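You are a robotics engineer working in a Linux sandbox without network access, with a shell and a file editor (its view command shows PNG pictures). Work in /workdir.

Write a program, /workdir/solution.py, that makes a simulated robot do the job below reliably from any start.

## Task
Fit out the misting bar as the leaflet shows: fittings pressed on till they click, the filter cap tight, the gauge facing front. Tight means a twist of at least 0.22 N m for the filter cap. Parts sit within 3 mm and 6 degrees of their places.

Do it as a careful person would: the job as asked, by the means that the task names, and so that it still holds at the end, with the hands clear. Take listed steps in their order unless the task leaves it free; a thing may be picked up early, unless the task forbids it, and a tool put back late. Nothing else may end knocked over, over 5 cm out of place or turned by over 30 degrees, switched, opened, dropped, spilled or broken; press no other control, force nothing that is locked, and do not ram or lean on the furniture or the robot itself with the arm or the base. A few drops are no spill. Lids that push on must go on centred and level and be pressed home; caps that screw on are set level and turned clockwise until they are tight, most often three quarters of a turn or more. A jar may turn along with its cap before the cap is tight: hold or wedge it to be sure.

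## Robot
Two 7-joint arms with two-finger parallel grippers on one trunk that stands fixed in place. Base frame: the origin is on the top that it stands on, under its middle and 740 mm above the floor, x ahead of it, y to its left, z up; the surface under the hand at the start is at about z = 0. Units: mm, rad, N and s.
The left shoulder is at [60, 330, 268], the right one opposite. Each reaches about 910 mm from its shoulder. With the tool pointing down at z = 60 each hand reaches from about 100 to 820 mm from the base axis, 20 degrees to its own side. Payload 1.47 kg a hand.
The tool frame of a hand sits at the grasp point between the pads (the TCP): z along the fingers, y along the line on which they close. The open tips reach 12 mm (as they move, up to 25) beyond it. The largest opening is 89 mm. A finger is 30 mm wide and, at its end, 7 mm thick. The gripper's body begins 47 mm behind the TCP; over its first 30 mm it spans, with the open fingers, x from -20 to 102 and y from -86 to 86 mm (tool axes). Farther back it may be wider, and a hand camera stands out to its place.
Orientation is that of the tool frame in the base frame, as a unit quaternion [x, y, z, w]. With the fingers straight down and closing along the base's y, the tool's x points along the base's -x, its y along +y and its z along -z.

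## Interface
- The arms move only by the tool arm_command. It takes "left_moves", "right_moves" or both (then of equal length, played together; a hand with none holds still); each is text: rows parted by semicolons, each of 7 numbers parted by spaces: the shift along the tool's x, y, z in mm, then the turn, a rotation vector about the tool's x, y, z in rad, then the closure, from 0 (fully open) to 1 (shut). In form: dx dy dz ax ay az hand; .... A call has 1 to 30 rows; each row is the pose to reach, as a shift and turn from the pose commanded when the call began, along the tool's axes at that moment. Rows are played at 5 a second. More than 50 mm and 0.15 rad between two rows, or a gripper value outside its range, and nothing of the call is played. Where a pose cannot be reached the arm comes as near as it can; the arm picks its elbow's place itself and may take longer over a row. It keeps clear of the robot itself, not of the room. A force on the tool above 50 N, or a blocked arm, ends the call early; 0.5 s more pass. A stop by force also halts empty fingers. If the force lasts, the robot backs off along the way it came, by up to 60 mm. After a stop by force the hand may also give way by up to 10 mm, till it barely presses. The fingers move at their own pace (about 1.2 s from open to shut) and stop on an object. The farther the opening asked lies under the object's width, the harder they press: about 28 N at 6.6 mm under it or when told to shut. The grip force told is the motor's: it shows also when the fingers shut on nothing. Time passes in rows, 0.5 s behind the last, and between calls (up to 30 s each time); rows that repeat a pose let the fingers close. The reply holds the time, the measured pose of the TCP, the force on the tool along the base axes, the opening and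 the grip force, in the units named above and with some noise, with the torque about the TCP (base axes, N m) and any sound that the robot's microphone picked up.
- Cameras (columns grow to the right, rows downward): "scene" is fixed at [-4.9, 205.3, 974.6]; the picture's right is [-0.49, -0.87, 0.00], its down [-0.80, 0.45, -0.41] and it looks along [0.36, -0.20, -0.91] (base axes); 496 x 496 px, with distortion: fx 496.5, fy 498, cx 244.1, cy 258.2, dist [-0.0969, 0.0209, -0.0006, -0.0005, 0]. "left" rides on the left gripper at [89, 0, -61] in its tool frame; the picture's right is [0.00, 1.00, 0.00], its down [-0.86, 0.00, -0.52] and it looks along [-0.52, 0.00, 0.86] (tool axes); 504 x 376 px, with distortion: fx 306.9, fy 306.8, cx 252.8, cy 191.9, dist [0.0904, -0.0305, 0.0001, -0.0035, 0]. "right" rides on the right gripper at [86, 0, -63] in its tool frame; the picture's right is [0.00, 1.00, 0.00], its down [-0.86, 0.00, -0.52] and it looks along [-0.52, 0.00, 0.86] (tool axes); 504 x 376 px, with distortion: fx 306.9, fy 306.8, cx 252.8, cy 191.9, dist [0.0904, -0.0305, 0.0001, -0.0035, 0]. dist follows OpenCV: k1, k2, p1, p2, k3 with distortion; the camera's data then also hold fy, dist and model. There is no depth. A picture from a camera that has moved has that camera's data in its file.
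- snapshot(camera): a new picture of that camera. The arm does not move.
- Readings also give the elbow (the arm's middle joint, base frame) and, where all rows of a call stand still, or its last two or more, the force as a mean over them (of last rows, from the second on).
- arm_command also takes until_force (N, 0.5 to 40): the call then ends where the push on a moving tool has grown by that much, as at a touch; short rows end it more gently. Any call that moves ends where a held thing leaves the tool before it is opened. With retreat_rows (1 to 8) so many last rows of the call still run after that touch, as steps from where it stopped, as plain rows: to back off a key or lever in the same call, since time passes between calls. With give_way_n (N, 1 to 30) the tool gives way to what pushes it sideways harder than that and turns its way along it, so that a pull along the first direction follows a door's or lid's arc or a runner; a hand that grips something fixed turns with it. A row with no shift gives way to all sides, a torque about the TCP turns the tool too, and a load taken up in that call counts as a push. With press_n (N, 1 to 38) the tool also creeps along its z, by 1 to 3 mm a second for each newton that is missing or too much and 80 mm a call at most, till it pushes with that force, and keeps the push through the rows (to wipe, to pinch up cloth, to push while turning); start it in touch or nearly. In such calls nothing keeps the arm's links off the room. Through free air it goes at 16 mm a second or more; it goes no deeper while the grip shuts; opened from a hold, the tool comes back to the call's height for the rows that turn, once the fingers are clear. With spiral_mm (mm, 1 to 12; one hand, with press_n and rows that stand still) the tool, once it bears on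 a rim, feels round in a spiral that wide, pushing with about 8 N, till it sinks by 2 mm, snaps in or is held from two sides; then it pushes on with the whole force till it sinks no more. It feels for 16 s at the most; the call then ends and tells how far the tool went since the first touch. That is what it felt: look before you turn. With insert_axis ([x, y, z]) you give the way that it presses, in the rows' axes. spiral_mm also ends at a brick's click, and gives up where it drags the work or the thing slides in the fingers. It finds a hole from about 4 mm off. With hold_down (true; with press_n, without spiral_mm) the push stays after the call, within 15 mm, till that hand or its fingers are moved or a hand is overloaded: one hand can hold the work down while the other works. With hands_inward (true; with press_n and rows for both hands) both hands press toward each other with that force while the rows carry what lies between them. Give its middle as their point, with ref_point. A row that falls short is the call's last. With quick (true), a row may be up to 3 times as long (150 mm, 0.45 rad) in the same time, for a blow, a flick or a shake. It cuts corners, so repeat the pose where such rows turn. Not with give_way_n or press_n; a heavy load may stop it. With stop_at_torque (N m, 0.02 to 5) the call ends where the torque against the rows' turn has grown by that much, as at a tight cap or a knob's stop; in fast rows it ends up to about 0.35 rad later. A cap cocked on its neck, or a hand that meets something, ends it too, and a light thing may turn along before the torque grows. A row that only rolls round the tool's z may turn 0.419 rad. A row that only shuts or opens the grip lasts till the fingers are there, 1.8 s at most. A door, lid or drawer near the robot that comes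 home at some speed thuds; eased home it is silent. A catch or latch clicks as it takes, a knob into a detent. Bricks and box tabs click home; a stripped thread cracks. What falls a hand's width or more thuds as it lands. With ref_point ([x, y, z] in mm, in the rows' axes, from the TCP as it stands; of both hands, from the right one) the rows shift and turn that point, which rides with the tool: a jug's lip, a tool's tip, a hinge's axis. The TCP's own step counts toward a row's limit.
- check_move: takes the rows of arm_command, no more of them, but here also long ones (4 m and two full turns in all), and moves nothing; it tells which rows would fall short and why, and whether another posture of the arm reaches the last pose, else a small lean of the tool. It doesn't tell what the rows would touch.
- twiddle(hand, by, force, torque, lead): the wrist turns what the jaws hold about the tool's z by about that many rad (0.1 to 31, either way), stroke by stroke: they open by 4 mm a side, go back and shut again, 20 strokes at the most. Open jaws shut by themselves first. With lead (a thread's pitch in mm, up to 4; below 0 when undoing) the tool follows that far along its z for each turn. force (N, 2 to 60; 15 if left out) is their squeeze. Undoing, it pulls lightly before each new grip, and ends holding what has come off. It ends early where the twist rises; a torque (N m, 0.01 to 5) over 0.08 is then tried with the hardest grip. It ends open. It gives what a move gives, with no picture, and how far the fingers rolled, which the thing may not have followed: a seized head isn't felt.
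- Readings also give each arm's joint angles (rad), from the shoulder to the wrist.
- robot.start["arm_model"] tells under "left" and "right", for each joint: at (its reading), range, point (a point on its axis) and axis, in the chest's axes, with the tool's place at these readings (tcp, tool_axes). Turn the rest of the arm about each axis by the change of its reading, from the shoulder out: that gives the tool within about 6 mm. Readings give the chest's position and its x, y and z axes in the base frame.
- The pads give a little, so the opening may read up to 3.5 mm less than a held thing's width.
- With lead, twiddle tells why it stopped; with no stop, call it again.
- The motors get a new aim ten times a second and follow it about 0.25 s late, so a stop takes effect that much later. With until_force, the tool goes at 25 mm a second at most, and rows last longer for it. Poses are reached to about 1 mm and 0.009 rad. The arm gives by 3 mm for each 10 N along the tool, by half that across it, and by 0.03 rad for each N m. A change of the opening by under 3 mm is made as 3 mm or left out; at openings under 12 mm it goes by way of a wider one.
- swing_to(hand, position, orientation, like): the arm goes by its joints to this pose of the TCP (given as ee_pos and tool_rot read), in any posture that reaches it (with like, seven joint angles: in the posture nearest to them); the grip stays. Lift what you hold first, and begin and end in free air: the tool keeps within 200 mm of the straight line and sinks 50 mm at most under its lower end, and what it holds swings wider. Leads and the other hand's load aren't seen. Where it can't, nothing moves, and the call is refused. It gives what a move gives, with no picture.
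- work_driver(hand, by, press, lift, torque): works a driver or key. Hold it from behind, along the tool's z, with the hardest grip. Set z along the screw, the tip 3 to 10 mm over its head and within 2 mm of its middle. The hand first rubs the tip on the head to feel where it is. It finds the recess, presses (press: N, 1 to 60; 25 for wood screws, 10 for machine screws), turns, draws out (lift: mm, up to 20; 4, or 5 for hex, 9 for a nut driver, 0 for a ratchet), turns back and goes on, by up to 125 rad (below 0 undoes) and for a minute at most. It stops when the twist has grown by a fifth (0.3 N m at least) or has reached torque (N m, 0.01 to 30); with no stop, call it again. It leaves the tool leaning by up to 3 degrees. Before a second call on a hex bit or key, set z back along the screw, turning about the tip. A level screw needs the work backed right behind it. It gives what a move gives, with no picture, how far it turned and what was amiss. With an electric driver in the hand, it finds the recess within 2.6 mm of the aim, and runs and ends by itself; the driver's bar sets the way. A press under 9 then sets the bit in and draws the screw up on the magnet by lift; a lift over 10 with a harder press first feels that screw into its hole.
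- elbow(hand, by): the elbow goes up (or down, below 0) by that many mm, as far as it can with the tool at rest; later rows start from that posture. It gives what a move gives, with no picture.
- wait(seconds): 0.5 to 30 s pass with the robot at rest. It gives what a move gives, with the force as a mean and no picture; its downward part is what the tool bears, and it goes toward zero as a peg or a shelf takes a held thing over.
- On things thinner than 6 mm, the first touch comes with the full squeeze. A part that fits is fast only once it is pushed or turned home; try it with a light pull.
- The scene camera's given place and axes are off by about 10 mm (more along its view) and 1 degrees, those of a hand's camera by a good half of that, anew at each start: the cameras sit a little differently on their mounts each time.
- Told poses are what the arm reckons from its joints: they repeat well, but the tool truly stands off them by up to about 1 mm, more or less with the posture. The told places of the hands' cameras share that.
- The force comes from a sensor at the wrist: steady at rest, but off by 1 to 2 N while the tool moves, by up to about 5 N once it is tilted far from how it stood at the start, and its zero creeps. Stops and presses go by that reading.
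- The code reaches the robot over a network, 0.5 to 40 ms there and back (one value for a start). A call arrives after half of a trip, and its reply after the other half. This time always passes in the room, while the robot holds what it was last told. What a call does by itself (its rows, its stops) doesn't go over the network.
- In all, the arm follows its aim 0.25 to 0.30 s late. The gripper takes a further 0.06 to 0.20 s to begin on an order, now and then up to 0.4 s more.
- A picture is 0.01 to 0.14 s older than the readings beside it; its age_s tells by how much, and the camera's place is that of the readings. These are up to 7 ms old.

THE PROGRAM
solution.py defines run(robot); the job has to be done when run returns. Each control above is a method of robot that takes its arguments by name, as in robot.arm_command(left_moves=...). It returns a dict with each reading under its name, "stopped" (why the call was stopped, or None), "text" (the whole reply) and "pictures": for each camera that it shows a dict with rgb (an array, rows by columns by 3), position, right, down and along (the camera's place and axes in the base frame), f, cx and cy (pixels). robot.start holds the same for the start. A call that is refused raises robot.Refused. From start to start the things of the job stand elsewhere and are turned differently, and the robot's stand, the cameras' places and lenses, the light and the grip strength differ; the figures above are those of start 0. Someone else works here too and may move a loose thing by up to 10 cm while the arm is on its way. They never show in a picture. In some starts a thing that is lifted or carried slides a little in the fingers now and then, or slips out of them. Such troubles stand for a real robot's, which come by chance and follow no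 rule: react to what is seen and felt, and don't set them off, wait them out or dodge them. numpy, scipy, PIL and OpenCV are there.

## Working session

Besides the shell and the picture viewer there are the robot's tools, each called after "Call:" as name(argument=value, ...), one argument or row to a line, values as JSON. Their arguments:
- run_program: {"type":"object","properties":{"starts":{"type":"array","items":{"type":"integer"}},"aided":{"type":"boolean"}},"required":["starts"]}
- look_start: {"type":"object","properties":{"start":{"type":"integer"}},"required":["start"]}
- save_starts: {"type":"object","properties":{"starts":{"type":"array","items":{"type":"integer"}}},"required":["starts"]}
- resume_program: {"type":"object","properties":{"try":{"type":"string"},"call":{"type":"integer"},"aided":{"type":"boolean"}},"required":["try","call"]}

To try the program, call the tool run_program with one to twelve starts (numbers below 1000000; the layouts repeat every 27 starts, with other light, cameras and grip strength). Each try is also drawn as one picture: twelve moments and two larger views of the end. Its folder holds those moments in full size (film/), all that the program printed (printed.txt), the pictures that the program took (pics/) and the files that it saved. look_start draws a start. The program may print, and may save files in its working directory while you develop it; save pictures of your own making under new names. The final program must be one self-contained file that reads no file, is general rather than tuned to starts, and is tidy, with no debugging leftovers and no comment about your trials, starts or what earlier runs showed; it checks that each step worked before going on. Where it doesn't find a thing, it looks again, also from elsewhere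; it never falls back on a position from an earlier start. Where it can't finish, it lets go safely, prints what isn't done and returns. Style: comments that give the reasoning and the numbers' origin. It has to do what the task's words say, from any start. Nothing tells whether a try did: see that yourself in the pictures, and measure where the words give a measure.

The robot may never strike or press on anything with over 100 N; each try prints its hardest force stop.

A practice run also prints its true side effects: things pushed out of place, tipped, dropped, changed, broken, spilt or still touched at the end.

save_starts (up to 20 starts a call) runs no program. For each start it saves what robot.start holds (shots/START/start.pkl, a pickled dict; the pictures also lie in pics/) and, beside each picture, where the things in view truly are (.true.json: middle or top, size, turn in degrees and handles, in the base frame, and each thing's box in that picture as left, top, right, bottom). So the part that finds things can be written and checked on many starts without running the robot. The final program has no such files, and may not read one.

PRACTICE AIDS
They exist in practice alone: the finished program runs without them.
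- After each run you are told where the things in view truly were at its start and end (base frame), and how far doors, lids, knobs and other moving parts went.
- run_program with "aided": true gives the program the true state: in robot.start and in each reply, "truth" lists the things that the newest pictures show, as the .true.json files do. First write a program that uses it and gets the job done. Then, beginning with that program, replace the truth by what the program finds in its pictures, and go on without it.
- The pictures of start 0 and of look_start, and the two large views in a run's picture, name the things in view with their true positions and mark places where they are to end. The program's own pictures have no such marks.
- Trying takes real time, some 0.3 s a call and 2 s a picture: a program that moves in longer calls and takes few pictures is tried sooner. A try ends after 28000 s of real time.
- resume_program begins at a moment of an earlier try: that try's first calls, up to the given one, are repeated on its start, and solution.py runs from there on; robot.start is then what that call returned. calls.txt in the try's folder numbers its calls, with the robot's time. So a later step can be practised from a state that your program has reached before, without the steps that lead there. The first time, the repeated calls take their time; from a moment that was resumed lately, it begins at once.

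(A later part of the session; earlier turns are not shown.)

```bash
cd /workdir; cat src/a_geometry.py src/b_kit.py
```

```text
import copy
from collections import namedtuple

import cv2
import numpy as np
from scipy import ndimage
from scipy.spatial.transform import Rotation

# --------------------------------------------------------------------------------------
# Geometry. A pose is a 4 x 4 matrix; every helper also takes stacks of them.
# --------------------------------------------------------------------------------------

X, Y, UP = np.eye(3)
DEG = np.pi / 180


class Setback(Exception):
    """A step did not go as planned; the caller looks again and tries anew."""


class Lost(Setback):
    """A thing can't be found anywhere."""


class Moved(Setback):
    """Things are no longer where they were seen."""

    def __init__(self, things):
        super().__init__("no longer in place: " + ", ".join(thing.name for thing in things))
        self.things = things


def length(v):
    return np.linalg.norm(v, axis=-1)


def unit(v):
    return np.asarray(v, float) / np.maximum(length(v), 1e-9)[..., None]


def dot(a, b):
    return (a * b).sum(-1)


def angle(a, b):
    return np.arccos(np.clip(dot(unit(a), unit(b)), -1, 1))


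def swivel(a, b):
    """The rotation vector of the shortest turn from one direction to another."""
    return unit(np.cross(a, b)) * angle(a, b)[..., None]


def pose(place=(0, 0, 0), axes=np.eye(3)):
    place, axes = np.asarray(place, float), np.asarray(axes, float)
    result = np.zeros(np.broadcast_shapes(place.shape[:-1], axes.shape[:-2]) + (4, 4))
    result[..., :3, :3], result[..., :3, 3], result[..., 3, 3] = axes, place, 1
    return result


def turn(axis, by):
    """The pose that turns about a unit axis through the origin (Rodrigues' formula)."""
    cross = np.cross(np.eye(3), axis)
    by = np.asarray(by, float)[..., None, None]
    return pose(axes=np.eye(3) + np.sin(by) * cross + (1 - np.cos(by)) * cross @ cross)


def twist(step):
    """The pose of a shift (first three numbers) and a rotation vector (last three)."""
    step = np.asarray(step, float)
    return pose(step[..., :3], Rotation.from_rotvec(step[..., 3:].reshape(-1, 3)).as_matrix().reshape(*step.shape[:-1], 3, 3))


def step_of(frame):
    """The inverse of twist()."""
    return np.concatenate([frame[..., :3, 3], Rotation.from_matrix(frame[..., :3, :3]).as_rotvec()], -1)


def inverse(frame):
    axes = np.swapaxes(frame[..., :3, :3], -1, -2)
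    return pose(-(axes @ frame[..., :3, 3:])[..., 0], axes)


def carry(frame, points):
    """Points given in a frame, as seen from outside it."""
    points = np.asarray(points, float)
    if points.ndim == 1:
        return frame[..., :3, :3] @ points + frame[..., :3, 3]
    return points @ np.swapaxes(frame[..., :3, :3], -1, -2) + frame[..., None, :3, 3]


def raised(frame, height):
    return pose(np.multiply.outer(height, UP)) @ frame


def heading(direction):
    return np.arctan2(direction[..., 1], direction[..., 0])


def grid(*ranges):
    """Every combination of the values, one column for each range."""
    return [g.ravel() for g in np.meshgrid(*[np.asarray(r) for r in ranges], indexing="ij")]


def circle(count):
    return np.arange(count) * 2 * np.pi / count


def box_distance(points, low, high):
    """Distance from points to a box along the axes; below zero inside it."""
    out = np.maximum(low - points, points - high)
    return length(np.maximum(out, 0)) + np.minimum(out.max(-1), 0)


def box_corners(low, high):
    return np.column_stack(grid(*zip(low, high))).astype(float)


FINGERS_DOWN = pose(axes=np.diag([-1, 1, -1]))


def leaning_tools(yaws, leans, toward):
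    """Tool orientations: fingers down, turned by a yaw, then leant toward a heading."""
    yaw, lean, way = grid(yaws, leans, toward)
    keep = (lean > 0) | (way == way[0])
    yaw, lean, way = yaw[keep], lean[keep], way[keep]
    return turn(UP, way) @ turn(Y, lean) @ turn(UP, yaw - way) @ FINGERS_DOWN


# --------------------------------------------------------------------------------------
# The things of the job, built from convex pieces. Sizes are the kit's, in mm, measured in
# calibrated pictures. A part's z runs from its foot (the end that goes on) to its top.
# --------------------------------------------------------------------------------------

COLOURS = ["red", "yellow", "green", "blue", "white", "brass", "metal", "steel", "black", "wood", "rack", "table", "none"]
RANDOM = np.random.default_rng(0)
SIDES = 24  # a round piece's facets: they stray from the circle by under 1 % of its radius


class Piece:
    """A convex solid between two polygons, with points along its edges."""

    def __init__(self, colour, lower, upper, spacing):
        self.colour, count = colour, len(lower)
        self.corners = np.vstack([lower, upper])
        self.middle = self.corners.mean(0)
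        after = np.roll(np.arange(count), -1)
        end = np.cross(lower[1] - lower[0], lower[2] - lower[1])
        normals = unit(np.vstack([np.cross(lower[after] - lower, upper - lower), end, end]))
        anchors = np.vstack([lower, lower[0], upper[0]])
        normals *= np.sign(dot(normals, anchors - self.middle))[:, None]
        self.planes = np.column_stack([normals, -dot(normals, anchors)])
        self.volume = cv2.contourArea(np.float32((lower - lower[0]) @ np.linalg.svd(end[None])[2][1:].T)) * length(upper.mean(0) - lower.mean(0))
        side = np.arange(count)
        start, stop = np.vstack([lower, upper, lower]), np.vstack([lower[after], upper[after], upper])
        faces = np.column_stack([np.tile(side, 3), np.r_[[count] * count, [count + 1] * count, (side - 1) % count]])
        shares = np.maximum(1, np.round(length(stop - start) / spacing)).astype(int)
        edge = np.repeat(np.arange(len(shares)), shares)
        along = np.concatenate([(np.arange(n) + 0.5) / n for n in shares])
        self.points = start[edge] + (stop - start)[edge] * along[:, None]
        self.tangents, self.normals = unit(stop - start)[edge], normals[faces[edge]]


def drum(colour, z0, z1, r0, r1=None, frame=pose(), sides=SIDES):
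    ring = np.column_stack([np.sin(circle(sides)), np.cos(circle(sides)), np.zeros(sides)])
    ends = [carry(frame, ring * r + UP * z) for z, r in ((z0, r0), (z1, r1 or r0))]
    return Piece(colour, *ends, spacing=2.0)


def block(colour, low, high, frame=pose()):
    corners = carry(frame, box_corners(low, high))
    return Piece(colour, corners[[0, 4, 6, 2]], corners[[1, 5, 7, 3]], spacing=8.0)


class Shape:
    """Pieces for the cameras; balls (x, y, z, radius) and slabs for keeping clear."""

    def __init__(self, pieces, balls=(), slabs=()):
        self.pieces, self.slabs = list(pieces), list(slabs)
        self.balls = np.reshape(balls, (-1, 4))
        self.colours = np.array([p.colour for p in pieces])
        self.owner = np.concatenate([[k] * len(p.points) for k, p in enumerate(pieces)])
        self.points, self.tangents, self.normals = (
            np.concatenate([getattr(p, name) for p in pieces]) for name in ("points", "tangents", "normals"))
        self.planes = np.array([np.resize(p.planes, (SIDES + 2, 4)) for p in pieces])
        self.middles = np.array([p.middle for p in pieces])
        self.radii = np.array([length(p.corners - p.middle).max() for p in pieces])
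        self.corners = np.vstack([p.corners for p in pieces])
        self.middle = (self.corners.min(0) + self.corners.max(0)) / 2

    def depth(self, points):
        """For each point and piece, how far inside the piece it lies (below zero: outside)."""
        return -(self.planes[..., :3] @ points.T + self.planes[..., 3:]).max(1).T

    def spots(self, count):
        """Random points inside the coloured pieces, and as many in a shell round them."""
        coloured = [p for p in self.pieces if p.colour not in ("none", "steel") and p.volume > 30]
        shares = np.sqrt([p.volume for p in coloured])
        inside, shell = [], []
        for piece, share in zip(coloured, np.ceil(count * shares / shares.sum()).astype(int)):
            ends = RANDOM.choice(piece.points, (2, 8 * share))
            points = ends[0] + (ends[1] - ends[0]) * RANDOM.uniform(0.1, 0.3, (8 * share, 1))
            inside += [(*p, COLOURS.index(piece.colour)) for p in points[:share]]
            out = unit(ends[0] - piece.middle)
            points = ends[0] + out * max(6, 0.1 * length(piece.corners - piece.middle).max())
            shell += [(*p, COLOURS.index(piece.colour)) for p in points[self.depth(points).max(1) < -3][:share]]
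        return np.array(inside), np.array(shell)


def rod(start, stop, radius):
    """Balls in a row, close enough to stand for a rod."""
    count = 2 + int(length(np.subtract(stop, start)) / max(0.8 * radius, 4))
    return [(*p, radius) for p in np.linspace(start, stop, count)]


def hoop(frame, radius, thickness):
    """Balls round the rim of a disc and one in its middle."""
    ring = np.column_stack([np.sin(circle(12)), np.cos(circle(12)), np.zeros(12)]) * (radius - thickness)
    return [(*p, thickness) for p in carry(frame, np.vstack([ring, [0, 0, 0]]))]


def slab(colour, low, high, frame=pose()):
    """A block that is kept clear of as a whole and, with balls of no size, by its edges."""
    piece = block(colour, low, high, frame)
    upper = piece.points[carry(inverse(frame), piece.points)[:, 2] > high[2] - 0.01]
    return piece, [(*p, 0) for p in upper], (frame, np.array(low, float), np.array(high, float))


def turned(profile):
    """A lathe-turned part from its sections (colour, from z, to z, radius[, upper radius])."""
    balls = []
    for _, z0, z1, *radii in profile:
        r = max(radii)
        if z1 - z0 < 1:
            continue
        if r > 11:
            balls += [b for z in np.linspace(min(z0 + 4, z1 - 4), z1 - 4, 1 + int((z1 - z0) / 10)) for b in hoop(pose(UP * z), r + 0.5, 5)]
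        else:
            inset = min(0.5 * r, (z1 - z0) / 2)
            balls += rod(UP * (z0 + inset), UP * (z1 - inset), r + 0.3)
    return Shape([drum(*section) for section in profile], balls)


RISERS = {"green": 126, "yellow": 101, "red": 76}


def riser_profile(colour, tall):
    return [(colour, 0, 16, 5.7), (colour, 16, 20, 10.3), (colour, 20, tall - 24, 6.4),
            ("black", tall - 24, tall - 11, 8.3), ("black", tall - 11, tall, 4.3)]


def nozzle_profile(colour):
    # The hexagon at the foot counts as round, midway between its flats and its corners.
    return [(colour, 0, 11.5, 8.9), (colour, 11.5, 17, 8.5), (colour, 17, 20.5, 8.5, 3), ("none", 20.5, 26, 1.3),
            (colour, 26, 30, 2, 8.5), (colour, 30, 32, 8.5)]


STOPPER = [("white", 0, 16, 5.7), ("white", 16, 21, 10.3), ("white", 21, 37, 7.5)]
SCREEN = [("black", -0.05, 0.5, 8), ("blue", 0, 6, 12), ("steel", 6, 44, 11.5), ("blue", 44, 50, 12), ("black", 49.5, 50.05, 8)]
CAP = [("blue", 0, 23.5, 24.2), ("blue", 23.5, 26, 24.2, 22)]
COUPLING = [("brass", 0, 22, 13.2), ("brass", 22, 34, 9.9), ("brass", 34, 54, 6.5, 5.5)]
GAUGE_STEM = [("brass", 0, 16, 5.7), ("brass", 16, 20, 8.5), ("brass", 20, 30, 6)]
DIAL = pose(UP * 51) @ turn(X, 90 * DEG)  # its z looks out of the face, along the gauge's -y


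def gauge_shape():
    stem = turned(GAUGE_STEM)
    dial = [drum(*section, 21, frame=DIAL) for section in (("metal", -10, -9), ("steel", -9, 9), ("metal", 9, 10))]
    balls = [b for z in (-5.5, 5.5) for b in hoop(DIAL @ pose(UP * z), 21.5, 5.5)]
    return Shape(stem.pieces + dial, [*stem.balls, *balls])


def tap_shape():
    # Six lobes, two of them along y, as in the leaflet's view from above.
    return Shape([drum("red", 0, 13, 17, sides=6), drum("red", 13, 16, 17, 14.5, sides=6)], hoop(pose(UP * 8), 17.5, 8.5))


# The stand's frame: the middle of its plate, x toward the bend, the front toward -y.
ROW = 36.0
RING_TOP = 52.3
RINGS = {"white": -120.0, "green": -50.0, "yellow": 20.0, "red": 90.0}
INLET, TAP_STEM, HOUSING, GAUGE_SOCKET = -120.0, -55.0, 25.0, 100.0


def stand_shape():
    plate, balls, plate_slab = slab("none", (-150, -65, 0), (150, 65, 4))
    posts = [(x, ROW, section) for colour, x in RINGS.items() for section in (
        ("none", 12, 44, 12), (colour, 44, RING_TOP, 12.85), ("black", RING_TOP - 0.3, RING_TOP + 0.02, 7.6))]
    posts += [(INLET, -ROW, ("none", 12, 44, 12)), (INLET, -ROW, ("brass", 44, 62, 6.9)),
              (TAP_STEM, -ROW, ("none", 12, 46, 14)), (TAP_STEM, -ROW, ("brass", 46, 57.5, 3.6)),
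              (HOUSING, -ROW, ("none", 12, 74, 18.5)), (GAUGE_SOCKET, -ROW, ("none", 12, RING_TOP, 13))]
    pieces = [plate]
    for x, y, section in posts:
        pieces.append(drum(*section, frame=pose((x, y, 0))))
        balls += [(x + u, y + v, z, r) for u, v, z, r in turned([section]).balls]
    for start, stop in (((-120, ROW), (135, ROW)), ((-120, -ROW), (135, -ROW)), ((135, -ROW), (135, ROW))):
        run = np.subtract(stop, start)
        pieces.append(drum("none", 0, length(run), 10, frame=pose((*start, 22)) @ turn(UP, heading(run)) @ turn(Y, 90 * DEG)))
        balls += rod((*start, 22), (*stop, 22), 14)  # the pipe with its clips
    return Shape(pieces, balls, [plate_slab])


BOARD_TOP, RACK_TOP, RACK_LENGTHS = 8.5, 26.3, (160, 130)


def board_shape(rack_length):
    """A board with the rack along its +x side."""
    parts = [slab("wood", (-120, -100, 0), (120, 100, BOARD_TOP)), slab("rack", (66, -rack_length / 2, BOARD_TOP), (94, rack_length / 2, RACK_TOP))]
    return Shape([p[0] for p in parts], parts[0][1] + parts[1][1], [p[2] for p in parts])


def leaflet_shape():
    """A tent of card: the origin in the middle of its front edge, leaning back toward +x."""
    gable = np.array([(0., 0, 0), (193, 0, 0), (172, 0, 265)])
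    _, balls, behind_sheet = slab("none", (0, -210, -170), (316, 210, 0), turn(Y, -57 * DEG))
    return Shape([Piece("metal", gable - 210 * Y, gable + 210 * Y, spacing=8.0)], balls, [behind_sheet])


class Thing:
    """A shape and where it stands, once that is known. A search for it starts from its
    `marks`: patches of some colour and width at some height over the table."""

    flat, spigot = True, 0.0

    def __init__(self, name, shape, marks, yaws=circle(12)):
        self.name, self.shape, self.marks, self.yaws, self.pose = name, shape, marks, yaws, None
        self.inside, self.shell = shape.spots(60) if marks else (None, None)

    @property
    def middle(self):
        return carry(self.pose, self.shape.middle)


class Part(Thing):
    """A loose part. It may lie, lean or stand, on the table, on a board or in a rack."""

    flat = False

    def __init__(self, name, shape, colour, width, heights=(13, 30), more=()):
        super().__init__(name, shape, [(colour, width, height) for height in heights] + list(more))
        self.spigot = 16.0 if name in ("gauge", "stopper") or "riser" in name else 0.0
        # The turns about its axis that leave it looking the same, and those at which the pads
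        # find its flats: the dial's faces and its rim, and the tap's pairs of lobes.
        self.turns, self.rolls = {"gauge": (circle(2), [0, np.pi / 2]), "tap": (circle(6), [np.pi / 2])}.get(name, (circle(24), [0]))
        self.mounted = None  # its pose on the stand, once it is there
        self.holds = []


def make_things():
    stand = Thing("stand", stand_shape(), [("green", 22, 50)])
    boards = [Thing("board", board_shape(rack_length), [("wood", 150, 5)]) for rack_length in RACK_LENGTHS]
    leaflet = Thing("leaflet", leaflet_shape(), [("metal", 200, 60)], np.linspace(-0.5, 0.5, 7))  # it faces its reader
    parts = [Part(f"{c} riser", turned(riser_profile(c, tall)), c, 16, (15, 50)) for c, tall in RISERS.items()]
    parts += [Part("cap", turned(CAP), "blue", 45, (30,)), Part("tap", tap_shape(), "red", 30, (15,)),
              Part("coupling", turned(COUPLING), "brass", 24, (17,)),
              Part("gauge", gauge_shape(), "brass", 14, (15, 33), [("metal", 30, 62)]),
              Part("screen", turned(SCREEN), "blue", 16, (16, 50, 58))]
    parts += [Part(f"{c} nozzle", turned(nozzle_profile(c)), c, 18, (14,)) for c in RISERS]
    parts += [Part("stopper", turned(STOPPER), "white", 18, (15,))]
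    return stand, boards, leaflet, parts
```

```bash
cd /workdir; cat src/c_vision.py
```

```text
# --------------------------------------------------------------------------------------
# Seeing. Pictures become maps of how well each pixel fits each colour of the kit; a thing
# is located by laying its outline on the edges of these maps in several pictures at once.
# --------------------------------------------------------------------------------------


def ramp(value, zero, one):
    return np.clip((value - zero) / (one - zero), 0, 1)


TABLE_TINT = np.array([-0.18, 0.16])  # the table's log ratios of red and blue to green, in white light


def colour_maps(rgb, casts):
    """Membership from 0 to 1 in each colour. Log ratios to green don't change with shade;
    the ramps lie in the gaps between the materials' measured ratios. `casts` gathers the
    camera's colour cast, picture by picture, as read from the table."""
    level = np.log(cv2.GaussianBlur(rgb.astype(np.float32), (0, 0), 0.6) + 8)
    u, v = level[..., 0] - level[..., 1], level[..., 2] - level[..., 1]
    bluish = (v - u > 0.22) & (v - u < 0.55)
    if bluish.mean() > 0.15:
        casts.append([np.median(u[bluish]), np.median(v[bluish])] - TABLE_TINT)
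    cast = np.float32(np.median(casts, 0) if casts else (0, 0))
    u, v, light = u - cast[0], v - cast[1], level.max(-1)
    light = light - np.median(light)
    gold, redness, blueness = -u - v, u + 0.5 * v, v + 0.4 * u
    grey = ramp(np.hypot(u - 0.035, v + 0.055), 0.19, 0.12)  # warmed by light from the boards
    warm = ramp(u, -0.15, 0) * ramp(redness, 0.35, 0.2)
    maps = {
        "red": ramp(redness, 0.22, 0.42),
        "yellow": warm * ramp(gold, 0.35, 0.7),
        "brass": warm * ramp(gold, 0.17, 0.29) * ramp(gold, 1.0, 0.7),
        "green": ramp(gold, 0.25, 0.55) * ramp(u, 0, -0.2),
        "blue": ramp(blueness, 0.15, 0.27) * ramp(u, 0.2, 0.05),
        "white": grey * ramp(light, -0.3, 0.1),
        "metal": grey,
        "steel": grey,
        "black": ramp(light, -0.45, -0.85) * ramp(np.hypot(u, v), 0.45, 0.25),
        "wood": warm * ramp(v, -0.1, -0.18) * ramp(gold, 0.35, 0.22) * ramp(u - 0.2 * light, 0.3, 0.2),
        "rack": warm * ramp(u - 0.2 * light, 0.17, 0.27) * ramp(gold, 0.28, 0.18),
        "table": ramp(v - u, 0.08, 0.2) * ramp(blueness, 0.27, 0.15),
        "none": np.zeros_like(u),
    }
    return np.uint8(np.stack([maps[c] for c in COLOURS]) * 255)


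def sample(image, pixels):
    """Bilinear look-up at pixels (rows, columns, 2); zero outside the picture."""
    return cv2.remap(image, pixels.astype(np.float32), None, cv2.INTER_LINEAR).astype(np.float32)


class View:
    """A picture of a hand's camera."""

    def __init__(self, picture, hand):
        self.hand, self.tool, self.gap, self.told = hand, hand.pose, hand.gap, told_camera(picture)
        self.rgb = np.ascontiguousarray(picture["rgb"])
        self.maps = colour_maps(self.rgb, hand.casts)
        self.focal = np.array([picture["f"], picture.get("fy", picture["f"])])
        self.centre = np.array([picture["cx"], picture["cy"]])
        self.lens = np.asarray(picture.get("dist", np.zeros(5)), float)
        self.mask_fingers()

    @property
    def camera(self):
        return self.told @ self.hand.correction

    @property
    def eye(self):
        return self.camera[:3, 3]

    def project(self, points):
        local = carry(inverse(self.camera), points)
        # Points far outside the field of view are held at its rim, where the lens model still holds.
        flat = np.clip(local[..., :2] / np.maximum(local[..., 2:], 1e-3), -1.3, 1.3)
        x, y = flat[..., 0], flat[..., 1]
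        k1, k2, p1, p2, k3 = self.lens
        square = x * x + y * y
        radial = 1 + square * (k1 + square * (k2 + square * k3))
        bent = np.stack([x * radial + 2 * p1 * x * y + p2 * (square + 2 * x * x),
                         y * radial + 2 * p2 * x * y + p1 * (square + 2 * y * y)], -1)
        return bent * self.focal + self.centre

    def cover(self, image, corners, value):
        """Paints the outline of a convex solid."""
        if carry(inverse(self.camera), corners)[:, 2].min() > 5:
            cv2.fillConvexPoly(image, cv2.convexHull(np.int32(np.round(self.project(corners)))), value)

    def mask_fingers(self):
        """`open` marks the pixels that the fingers don't hide; more is left out while the
        camera's place on the hand is still uncertain."""
        self.open = np.zeros(self.rgb.shape[:2], np.uint8)
        self.open[2:-2, 2:-2] = 255
        slack = 0.0 if self.hand.calibrated else 9.0
        for corners in finger_corners(self.gap)[[0, 1, 2, 4, 5, 6]]:
            self.cover(self.open, carry(self.tool, corners + slack * np.sign(corners - corners.mean(0))), 0)

    def without(self, others):
        """This view, less the pixels that things other than the boards account for."""
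        view = copy.copy(self)
        view.open = self.open.copy()
        for other in others:
            for piece in other.shape.pieces if other.name != "board" else ():
                self.cover(view.open, carry(other.pose, piece.corners), 0)
        return view

    def colour_at(self, colours, pixels):
        """Membership of each pixel (nearest look-up) in its colour, and whether it is in view."""
        rows, columns = self.open.shape
        u = np.clip(pixels[..., 0] + 0.5, 0, columns - 1).astype(int)
        v = np.clip(pixels[..., 1] + 0.5, 0, rows - 1).astype(int)
        return self.maps[colours, v, u] / 255, self.open[v, u] > 0


def struck(shape, eye, points, reach, colours=None):
    """Whether the line from the eye through each point, `reach` times as long, meets a piece
    (of the point's colour, if colours are given). All in the shape's frame."""
    rays = (points - eye) * reach
    towards = shape.middles - eye
    along = np.clip(rays @ towards.T / dot(rays, rays)[:, None], 0, 1)
    near = dot(towards, towards) - 2 * along * (rays @ towards.T) + along ** 2 * dot(rays, rays)[:, None] < shape.radii ** 2
    ray, piece = np.nonzero(near if colours is None else near & (colours[:, None] == shape.colours))
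    height = (shape.planes[..., :3] @ eye + shape.planes[..., 3])[piece]
    rate = (shape.planes[piece, :, :3] @ rays[ray, :, None])[..., 0]
    share = -height / np.where(np.abs(rate) < 1e-9, 1e-9, rate)
    enter = np.where(rate < -1e-9, share, 0).max(1, initial=0)
    leave = np.where(rate >= -1e-9, share, 1).min(1, initial=1)
    result = np.zeros(len(points), bool)
    result[ray[enter < leave]] = True
    return result


class Outline:
    """The points of a shape's outline that a view shows, with the way out of it at each."""

    def __init__(self, view, shape, frame, others=()):
        self.view = view
        eye = carry(inverse(frame), view.eye)
        sight = shape.points - eye
        facing = dot(shape.normals, sight[:, None])
        colours = shape.colours[shape.owner]
        rim = np.flatnonzero((facing[:, 0] * facing[:, 1] < 0) & (colours != "none"))
        points, colours = shape.points[rim], colours[rim]
        out = unit(np.cross(shape.tangents[rim], sight[rim]))
        out *= np.sign(dot(out, shape.normals[rim].sum(1)))[:, None]
        # A point counts if nothing hides it, and if no piece of its own colour lies beside it.
        lifted = points + 0.1 * out - 0.4 * unit(sight[rim])
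        beside = points + out * length(sight[rim])[:, None] * 1.5 / view.focal[0]
        shown = ~struck(shape, eye, lifted, 1) & ~struck(shape, eye, beside, 2, colours)
        self.whole = shown.sum()
        for other in others:
            into = inverse(other.pose)
            shown &= ~struck(other.shape, carry(into, view.eye), carry(into @ frame, lifted), 0.99)
        shown &= view.colour_at(0, view.project(carry(frame, points)))[1]
        self.points, self.out = points[shown], out[shown]
        self.colours = np.array([COLOURS.index(c) for c in colours[shown]], int)
        self.pieces = shape.owner[rim][shown]

    def match(self, frame, reach):
        """Searches `reach` pixels in and out for the edge at which each point's colour ends.
        Returns the points, their pixels per mm of motion, the edges' offsets and their clarity."""
        view = self.view
        points, out = carry(frame, self.points), self.out @ frame[:3, :3].T
        pixels = view.project(points)
        way = view.project(points + 0.1 * out) - pixels
        offsets = np.arange(-reach - 2, reach + 2.1, 0.5)
        line = pixels[:, None] + unit(way)[:, None] * offsets[:, None]
        member = np.zeros(line.shape[:2], np.float32)
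        for colour in np.unique(self.colours):
            member[self.colours == colour] = sample(view.maps[colour], line[self.colours == colour]) / 255
        rgb, in_view = sample(view.rgb, line), sample(view.open, line) > 250
        # The colour must end within 2 px of the edge; the picture's own slope then places it finely.
        ending = np.maximum(member[:, :-8] - member[:, 8:], 0) * (in_view[:, :-8] & in_view[:, 8:])
        slope = length(rgb[:, 6:-2] - rgb[:, 2:-6])
        offsets = offsets[4:-4]
        rating = ending * np.sqrt(slope) * np.exp(-0.5 * (offsets / reach) ** 2)
        best, row = rating.argmax(1), np.arange(len(points))
        near = np.abs(offsets - offsets[best, None]) <= 1.5
        peak = np.maximum(slope - 0.7 * (slope * near).max(1, keepdims=True), 0) * near + 1e-6 * near
        clarity = ending[row, best] * ramp(slope[row, best], 4, 14)
        return points, out * 10 * length(way)[:, None], peak @ offsets / peak.sum(1), clarity


FREE = np.array([8, 8, 8, 0.4, 0.4, 0.4])  # how far a first guess may be off: mm and rad, along the base axes
STANDING = np.array([8, 8, 0.5, 1e-3, 1e-3, 0.4])  # the same for a part that stands upright
FLAT = np.array([15, 15, 1e-3, 1e-6, 1e-6, 0.1])  # and for a large thing that stands flat on the table


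def outlines(views, shape, frame, others=()):
    found = [Outline(view, shape, frame, others) for view in views]
    return [o for o in found if len(o.points) >= 6]


def edge_equations(outline, frame, reach, pivot):
    """The weighted rows that tie a small motion about the pivot to the edges found."""
    points, rate, offset, clarity = outline.match(frame, reach)
    weight = np.sqrt(clarity / (1 + (offset / (0.35 * reach)) ** 2))
    # The errors of one picture go together, so its points count as 30 at the most.
    weight *= np.sqrt(min(1, 30 / len(points))) / 0.4
    return np.hstack([rate, np.cross(points - pivot, rate)]) * weight[:, None], offset * weight


def about(pivot, step):
    return pose(pivot) @ twist(step) @ pose(np.negative(pivot))


def fit(views, shape, frame, spread=FREE, others=(), reaches=(6, 4, 3, 2), axes=np.eye(3)):
    """Moves a shape till its outline lies on the edges (Gauss-Newton). `spread` tells how
    far, along and about `axes`, it is likely to be from the pose given."""
    basis = np.kron(np.eye(2), axes) * spread
    moved = np.zeros(6)
    for reach in reaches:
        seen = outlines(views, shape, frame, others)
        for _ in range(2 if seen else 0):
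            pivot = carry(frame, shape.middle)
            rows, offsets = (np.concatenate(part) for part in zip(*(edge_equations(o, frame, reach, pivot) for o in seen)))
            rows = rows @ basis
            step = np.linalg.solve(rows.T @ rows + np.eye(6), rows.T @ offsets - moved)
            moved += step
            frame = about(pivot, basis @ step) @ frame
    return frame


def agreement(views, shape, frame, others=()):
    """The share of a shape's visible outline that lies on an edge of the right colour, and
    how many whole outlines the pictures show between them."""
    shares, weights = [], []
    for outline in outlines(views, shape, frame, others):
        _, _, offset, clarity = outline.match(frame, 3)
        # Bare steel often mirrors what lies beside it, so a missing edge there says little.
        trust = np.where(outline.colours == COLOURS.index("steel"), 0.3, 1)
        shares.append(np.average(np.sqrt(clarity) * np.exp(-0.5 * (offset / 1.2) ** 2), weights=trust))
        weights.append(len(offset) / outline.whole)
    # A quarter of a picture of no agreement is counted in, so that a glimpse proves little.
    return np.dot(shares, weights) / (sum(weights) + 0.25), sum(weights)


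def calibrate(hand, views, things, reaches=(14, 10, 7, 5, 3, 2, 2)):
    """Finds the camera's true place on its hand together with the poses of flat-standing
    things: only the right place makes pictures from different sides agree."""
    size = 6 * len(things)
    spread = np.r_[np.tile(FLAT, len(things)), 8, 8, 8, 0.012, 0.012, 0.012]  # the task's own figures
    moved = np.r_[np.zeros(size), step_of(hand.correction)] / spread
    for reach in reaches:
        seen = [(k, o) for k, t in enumerate(things) for o in outlines(views, t.shape, t.pose)]
        for _ in range(3):
            normal, right = np.eye(size + 6), -moved
            for k, outline in seen:
                thing, view = things[k], outline.view
                rows, offsets = edge_equations(outline, thing.pose, reach, thing.middle)
                full = np.zeros((len(rows), size + 6))
                full[:, 6 * k:6 * k + 6] = rows
                if view.hand is hand:
                    about_eye = np.hstack([rows[:, :3], rows[:, 3:] + np.cross(thing.middle - view.eye, rows[:, :3])])
                    full[:, size:] = -about_eye @ np.kron(np.eye(2), view.camera[:3, :3])
                full *= spread
                normal, right = normal + full.T @ full, right + full.T @ offsets
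            step = np.linalg.solve(normal, right)
            moved, step = moved + step, (step * spread).reshape(-1, 6)
            for thing, own in zip(things, step):
                thing.pose = about(thing.middle, own) @ thing.pose
            hand.correction = hand.correction @ twist(step[-1])


def patches(views, mark, space, low, high):
    """The three most telling free places where the pictures agree on a patch of colour."""
    colour, width, height = mark
    xs, ys = (np.arange(low[k], high[k], width / 5) for k in (0, 1))
    points = np.stack(np.meshgrid(xs, ys, [height], indexing="ij"), -1)[:, :, 0]
    total, seen = 0, 0.5
    for view in views:
        member, shown = view.colour_at(COLOURS.index(colour), view.project(points))
        total, seen = total + member * shown, seen + shown
    share = total / seen
    # A patch of the right width stands out from its surroundings; a wide area does not.
    rating = cv2.GaussianBlur(share, (0, 0), 1.5) - 0.8 * cv2.GaussianBlur(share, (0, 0), 6)
    peaks = (rating == cv2.dilate(rating, np.ones((9, 9)))) & (rating > 0.07) & (seen > 1)
    places = points[peaks][np.argsort(-rating[peaks])]
    return places[(space.round_points(places) > 0) & ~space.covered(places)][:3]


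def colour_score(views, thing, frames):
    """How well each pose puts the thing's inside on its colours and its shell off them."""
    means = []
    for spots in (thing.inside, thing.shell):
        points, total, seen = carry(frames, spots[:, :3]), 0, 0.3
        for view in views:
            member, shown = view.colour_at(spots[:, 3].astype(int), view.project(points))
            total, seen = total + member * shown, seen + shown
        counted = (frames[..., 2:3, 2] < 0.96) | (spots[:, 2] > thing.spigot - 1)  # an upright spigot is hidden
        means.append(dot(total / seen, counted) / counted.sum(-1))
    return means[0] - 0.5 * means[1]


def hovering(part, frames, space):
    """How far each pose floats over what lies under it. Upright on a rack, a spigot is in a hole."""
    points = carry(frames, part.shape.corners[::2])
    height = (points[..., 2] - space.ground(points)).min(-1)
    racked = (frames[..., 2, 2] > 0.96) & (space.ground(frames[..., :3, 3]) == RACK_TOP)
    return height + part.spigot * racked


def buried(thing, frame, others):
    """Whether a thing in this pose would reach well into another, as the leaflet's drawings would."""
    points = carry(frame, thing.shape.corners[::3] * 0.8 + thing.shape.middle * 0.2)
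    return any(np.mean(o.shape.depth(carry(inverse(o.pose), points)).max(1) > 0.5) > 0.15
               for o in others if thing.flat or o.name != "board")


def apart(thing, frame, other):
    """How far the ends of a thing's axis (of a flat thing: its corners) lie apart in two poses."""
    marks = thing.shape.corners if thing.flat else thing.shape.middle * [[0], [2]]
    return length(carry(frame, marks) - carry(other, marks)).max()


def rough_poses(views, thing, mark, place, space):
    """Climbs toward the best colour score from many orientations at a patch, each by 30
    random steps at a time. Returns every climber's score and pose."""
    frames = turn(UP, thing.yaws)
    if not thing.flat:
        frames = np.concatenate([frames @ turn(X, 90 * DEG), turn(UP, np.arange(7) * np.pi / 7), frames[:1] @ turn(Y, np.pi)])
    spots = thing.inside[thing.inside[:, 3] == COLOURS.index(mark[0]), :3]
    frames = pose((place - carry(frames, RANDOM.choice(spots, 30))) * [1, 1, 0], frames[:, None, :3, :3])
    size = length(thing.shape.corners - thing.shape.middle).max()
    stir = max(mark[1], 18) * np.r_[0.15, 0.15, 0, np.array([not thing.flat, not thing.flat, 1]) * 0.15 / size]
    for scale in (1, 1, 0.7, 0.5, 0.3, 0):
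        frames = frames.reshape(-1, 4, 4)
        if not thing.flat:
            frames = raised(frames, -hovering(thing, frames, space))
        scores = colour_score(views, thing, frames).reshape(-1, 30)
        best = frames[30 * np.arange(len(scores)) + scores.argmax(1)]
        steps = RANDOM.normal(size=(len(best), 30, 6)) * stir * scale * (np.arange(30) > 0)[:, None]
        frames = about(carry(best, thing.shape.middle)[:, None], steps) @ best[:, None]
    return list(zip(scores.max(1), best))


def facing_views(views, place, count):
    """The pictures that show a place largest."""
    showing = [v for v in views if v.colour_at(0, v.project(place[None]))[1][0]]
    return sorted(showing, key=lambda v: length(v.eye - place))[:count]


def merit(views, thing, frame, others):
    """How sure it is that a thing stands in a pose: by its edges, its colours and its footing."""
    score = (agreement(views, thing.shape, frame, others)[0] + colour_score(views, thing, frame)) / 2
    if not thing.flat:
        space = Space(others)
        score -= 0.03 * max(abs(hovering(thing, frame, space)) - 3, 0) + space.covered(carry(frame, thing.shape.middle[None]))[0]
    # Seen from above, a part looks much the same on its head, but seldom stands so.
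    return score - buried(thing, frame, others) - 0.06 * (frame[2, 2] < -0.8)


def settle(views, thing, frame, others, stages=4):
    """Refines a rough pose; returns it with its merit."""
    spread, reaches = (FLAT, (12, 8, 5, 3)) if thing.flat else (FREE, (6, 4, 3, 2))
    frame = fit(views, thing.shape, frame, spread, others, reaches[:stages])
    if not thing.flat and abs(frame[2, 2]) > 0.8:
        # A part that is nearly upright stands quite upright, unless an edge props it up.
        middle = carry(frame, thing.shape.middle)
        upright = about(middle, np.r_[0, 0, 0, swivel(frame[:3, 2], UP * frame[2, 2])]) @ frame
        rise = -hovering(thing, upright, Space(others))
        if rise < 3.5:
            frame = fit(views, thing.shape, raised(upright, rise), STANDING, others, reaches[stages - 2:stages])
    return frame, merit(views, thing, frame, others)


def search(views, thing, others, low=(80, -650), high=(640, 780)):
    """The best pose for a thing within an area, and its merit."""
    others = [t for t in others if t.pose is not None and t is not thing]
    views = [view.without(others) for view in views]
    space = Space(others)
    rough = []
    for mark in thing.marks:
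        for place in patches(views, mark, space, low, high):
            near = views if thing.flat else facing_views(views, place, 6)
            rough += [(score, frame, near) for score, frame in rough_poses(near, thing, mark, place, space)
                      if not buried(thing, frame, others)]
    # Colours tell the place well but the orientation poorly: the edges decide among the best.
    distinct = []
    for score, frame, near in sorted(rough, key=lambda r: -r[0]):
        if len(distinct) < 12 and all(apart(thing, frame, other) > 8 for other, _ in distinct):
            distinct.append((frame, near))
    tried = sorted(((*settle(near, thing, frame, others, 2), near) for frame, near in distinct), key=lambda t: -t[1])
    return max((settle(near, thing, frame, others) for frame, _, near in tried[:3]), key=lambda f: f[1], default=(None, 0))


def locate_in_hand(view, part, frame):
    """A held part's pose, and whether it was seen. It can only have slid or swivelled along
    the pads; where it hasn't, the pose it was taken in is better than one picture's."""
    axes, pad = view.tool[:3, :3], carry(view.tool, (0, 0, 18))

    def rated(start, shift, tilt):
        found = fit([view], part.shape, start, np.array([shift, 0.3, shift, 0.005, tilt, 0.005]), axes=axes)
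        return found, agreement([view], part.shape, found)[0]

    kept, score = rated(frame, 0.5, 0.01)
    x, z, tilt = grid(np.arange(-12, 13, 3), np.arange(-12, 13, 3), np.arange(-40, 41, 10) * DEG)
    starts = about(pad, np.hstack([np.outer(x, axes[:, 0]) + np.outer(z, axes[:, 2]), np.outer(tilt, axes[:, 1])])) @ frame
    starts = [frame, *starts[np.argsort(-colour_score([view], part, starts))[:5]]]
    slid, slid_score = max((rated(start, 4, 0.15) for start in starts), key=lambda r: r[1])
    return slid if slid_score > score + 0.1 else kept, max(score, slid_score) > 0.2


def choose_rack(views, board):
    """Gives a board the rack, long or short, that the pictures show on it."""
    shapes = [board_shape(rack_length) for rack_length in RACK_LENGTHS]
    fits = [(shape, fit(views, shape, board.pose @ turn(UP, half), FLAT, (), (8, 5, 3))) for shape in shapes for half in (0, np.pi)]
    board.shape, board.pose = max(fits, key=lambda found: agreement(views, *found)[0])


def needle_contrast(view, face):
    """How much darker than its flanks the line is on which a dial's needle rests: from the
    hub down to the left. `face` has its origin in the middle of that side of the gauge."""
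    along, aside, right, up = np.meshgrid(np.arange(0, 13), [0, -5, 5], np.arange(-2, 2.1, 0.5), np.arange(-2, 2.1), indexing="ij")
    points = np.stack([right + (aside - along) * 0.707, up - (aside + along) * 0.707, 0 * up], -1)
    pixels = view.project(carry(face, points.reshape(-1, 3))).reshape(13 * 3, -1, 2)
    level = np.log(sample(view.rgb, pixels)[..., 1] + 8).reshape(13, 3, -1)
    return np.max(np.median(level[:, 1:].min(1) - level[:, 0], 0))


def find_clutter(views, known):
    """Whatever else is large and stands on the table, as balls: a block of 16 mm cells from
    which every cell is carved away through which a picture shows the table."""
    cells = np.stack(np.meshgrid(np.arange(70, 660, 16), np.arange(-800, 800, 16), np.arange(8, 280, 16), indexing="ij"), -1)
    points = cells.reshape(-1, 3)
    seen, bare = np.zeros((2, len(points)))
    for view in views:
        member, shown = view.colour_at(COLOURS.index("table"), view.project(points))
        seen, bare = seen + shown, bare + member * shown
    solid = ((seen >= 2) & (bare < 0.8)).reshape(cells.shape[:3])
    feet = cells[:, :, 0].reshape(-1, 3)
    clear_of_known = Space(known, floor=-np.inf).round_points(feet) > 25
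    # Loose parts are under 64 mm wide and so don't count.
    solid[..., 0] = ndimage.binary_opening(solid[..., 0] & clear_of_known.reshape(solid.shape[:2]), np.ones((4, 4)))
    solid = np.logical_and.accumulate(solid, axis=2)
    skin = solid & ~ndimage.binary_erosion(solid)
    clutter = Thing("clutter", Shape([drum("none", -2, -1, 1)], np.insert(cells[skin], 3, 13, axis=1)), [])
    clutter.pose = pose()
    return clutter
```

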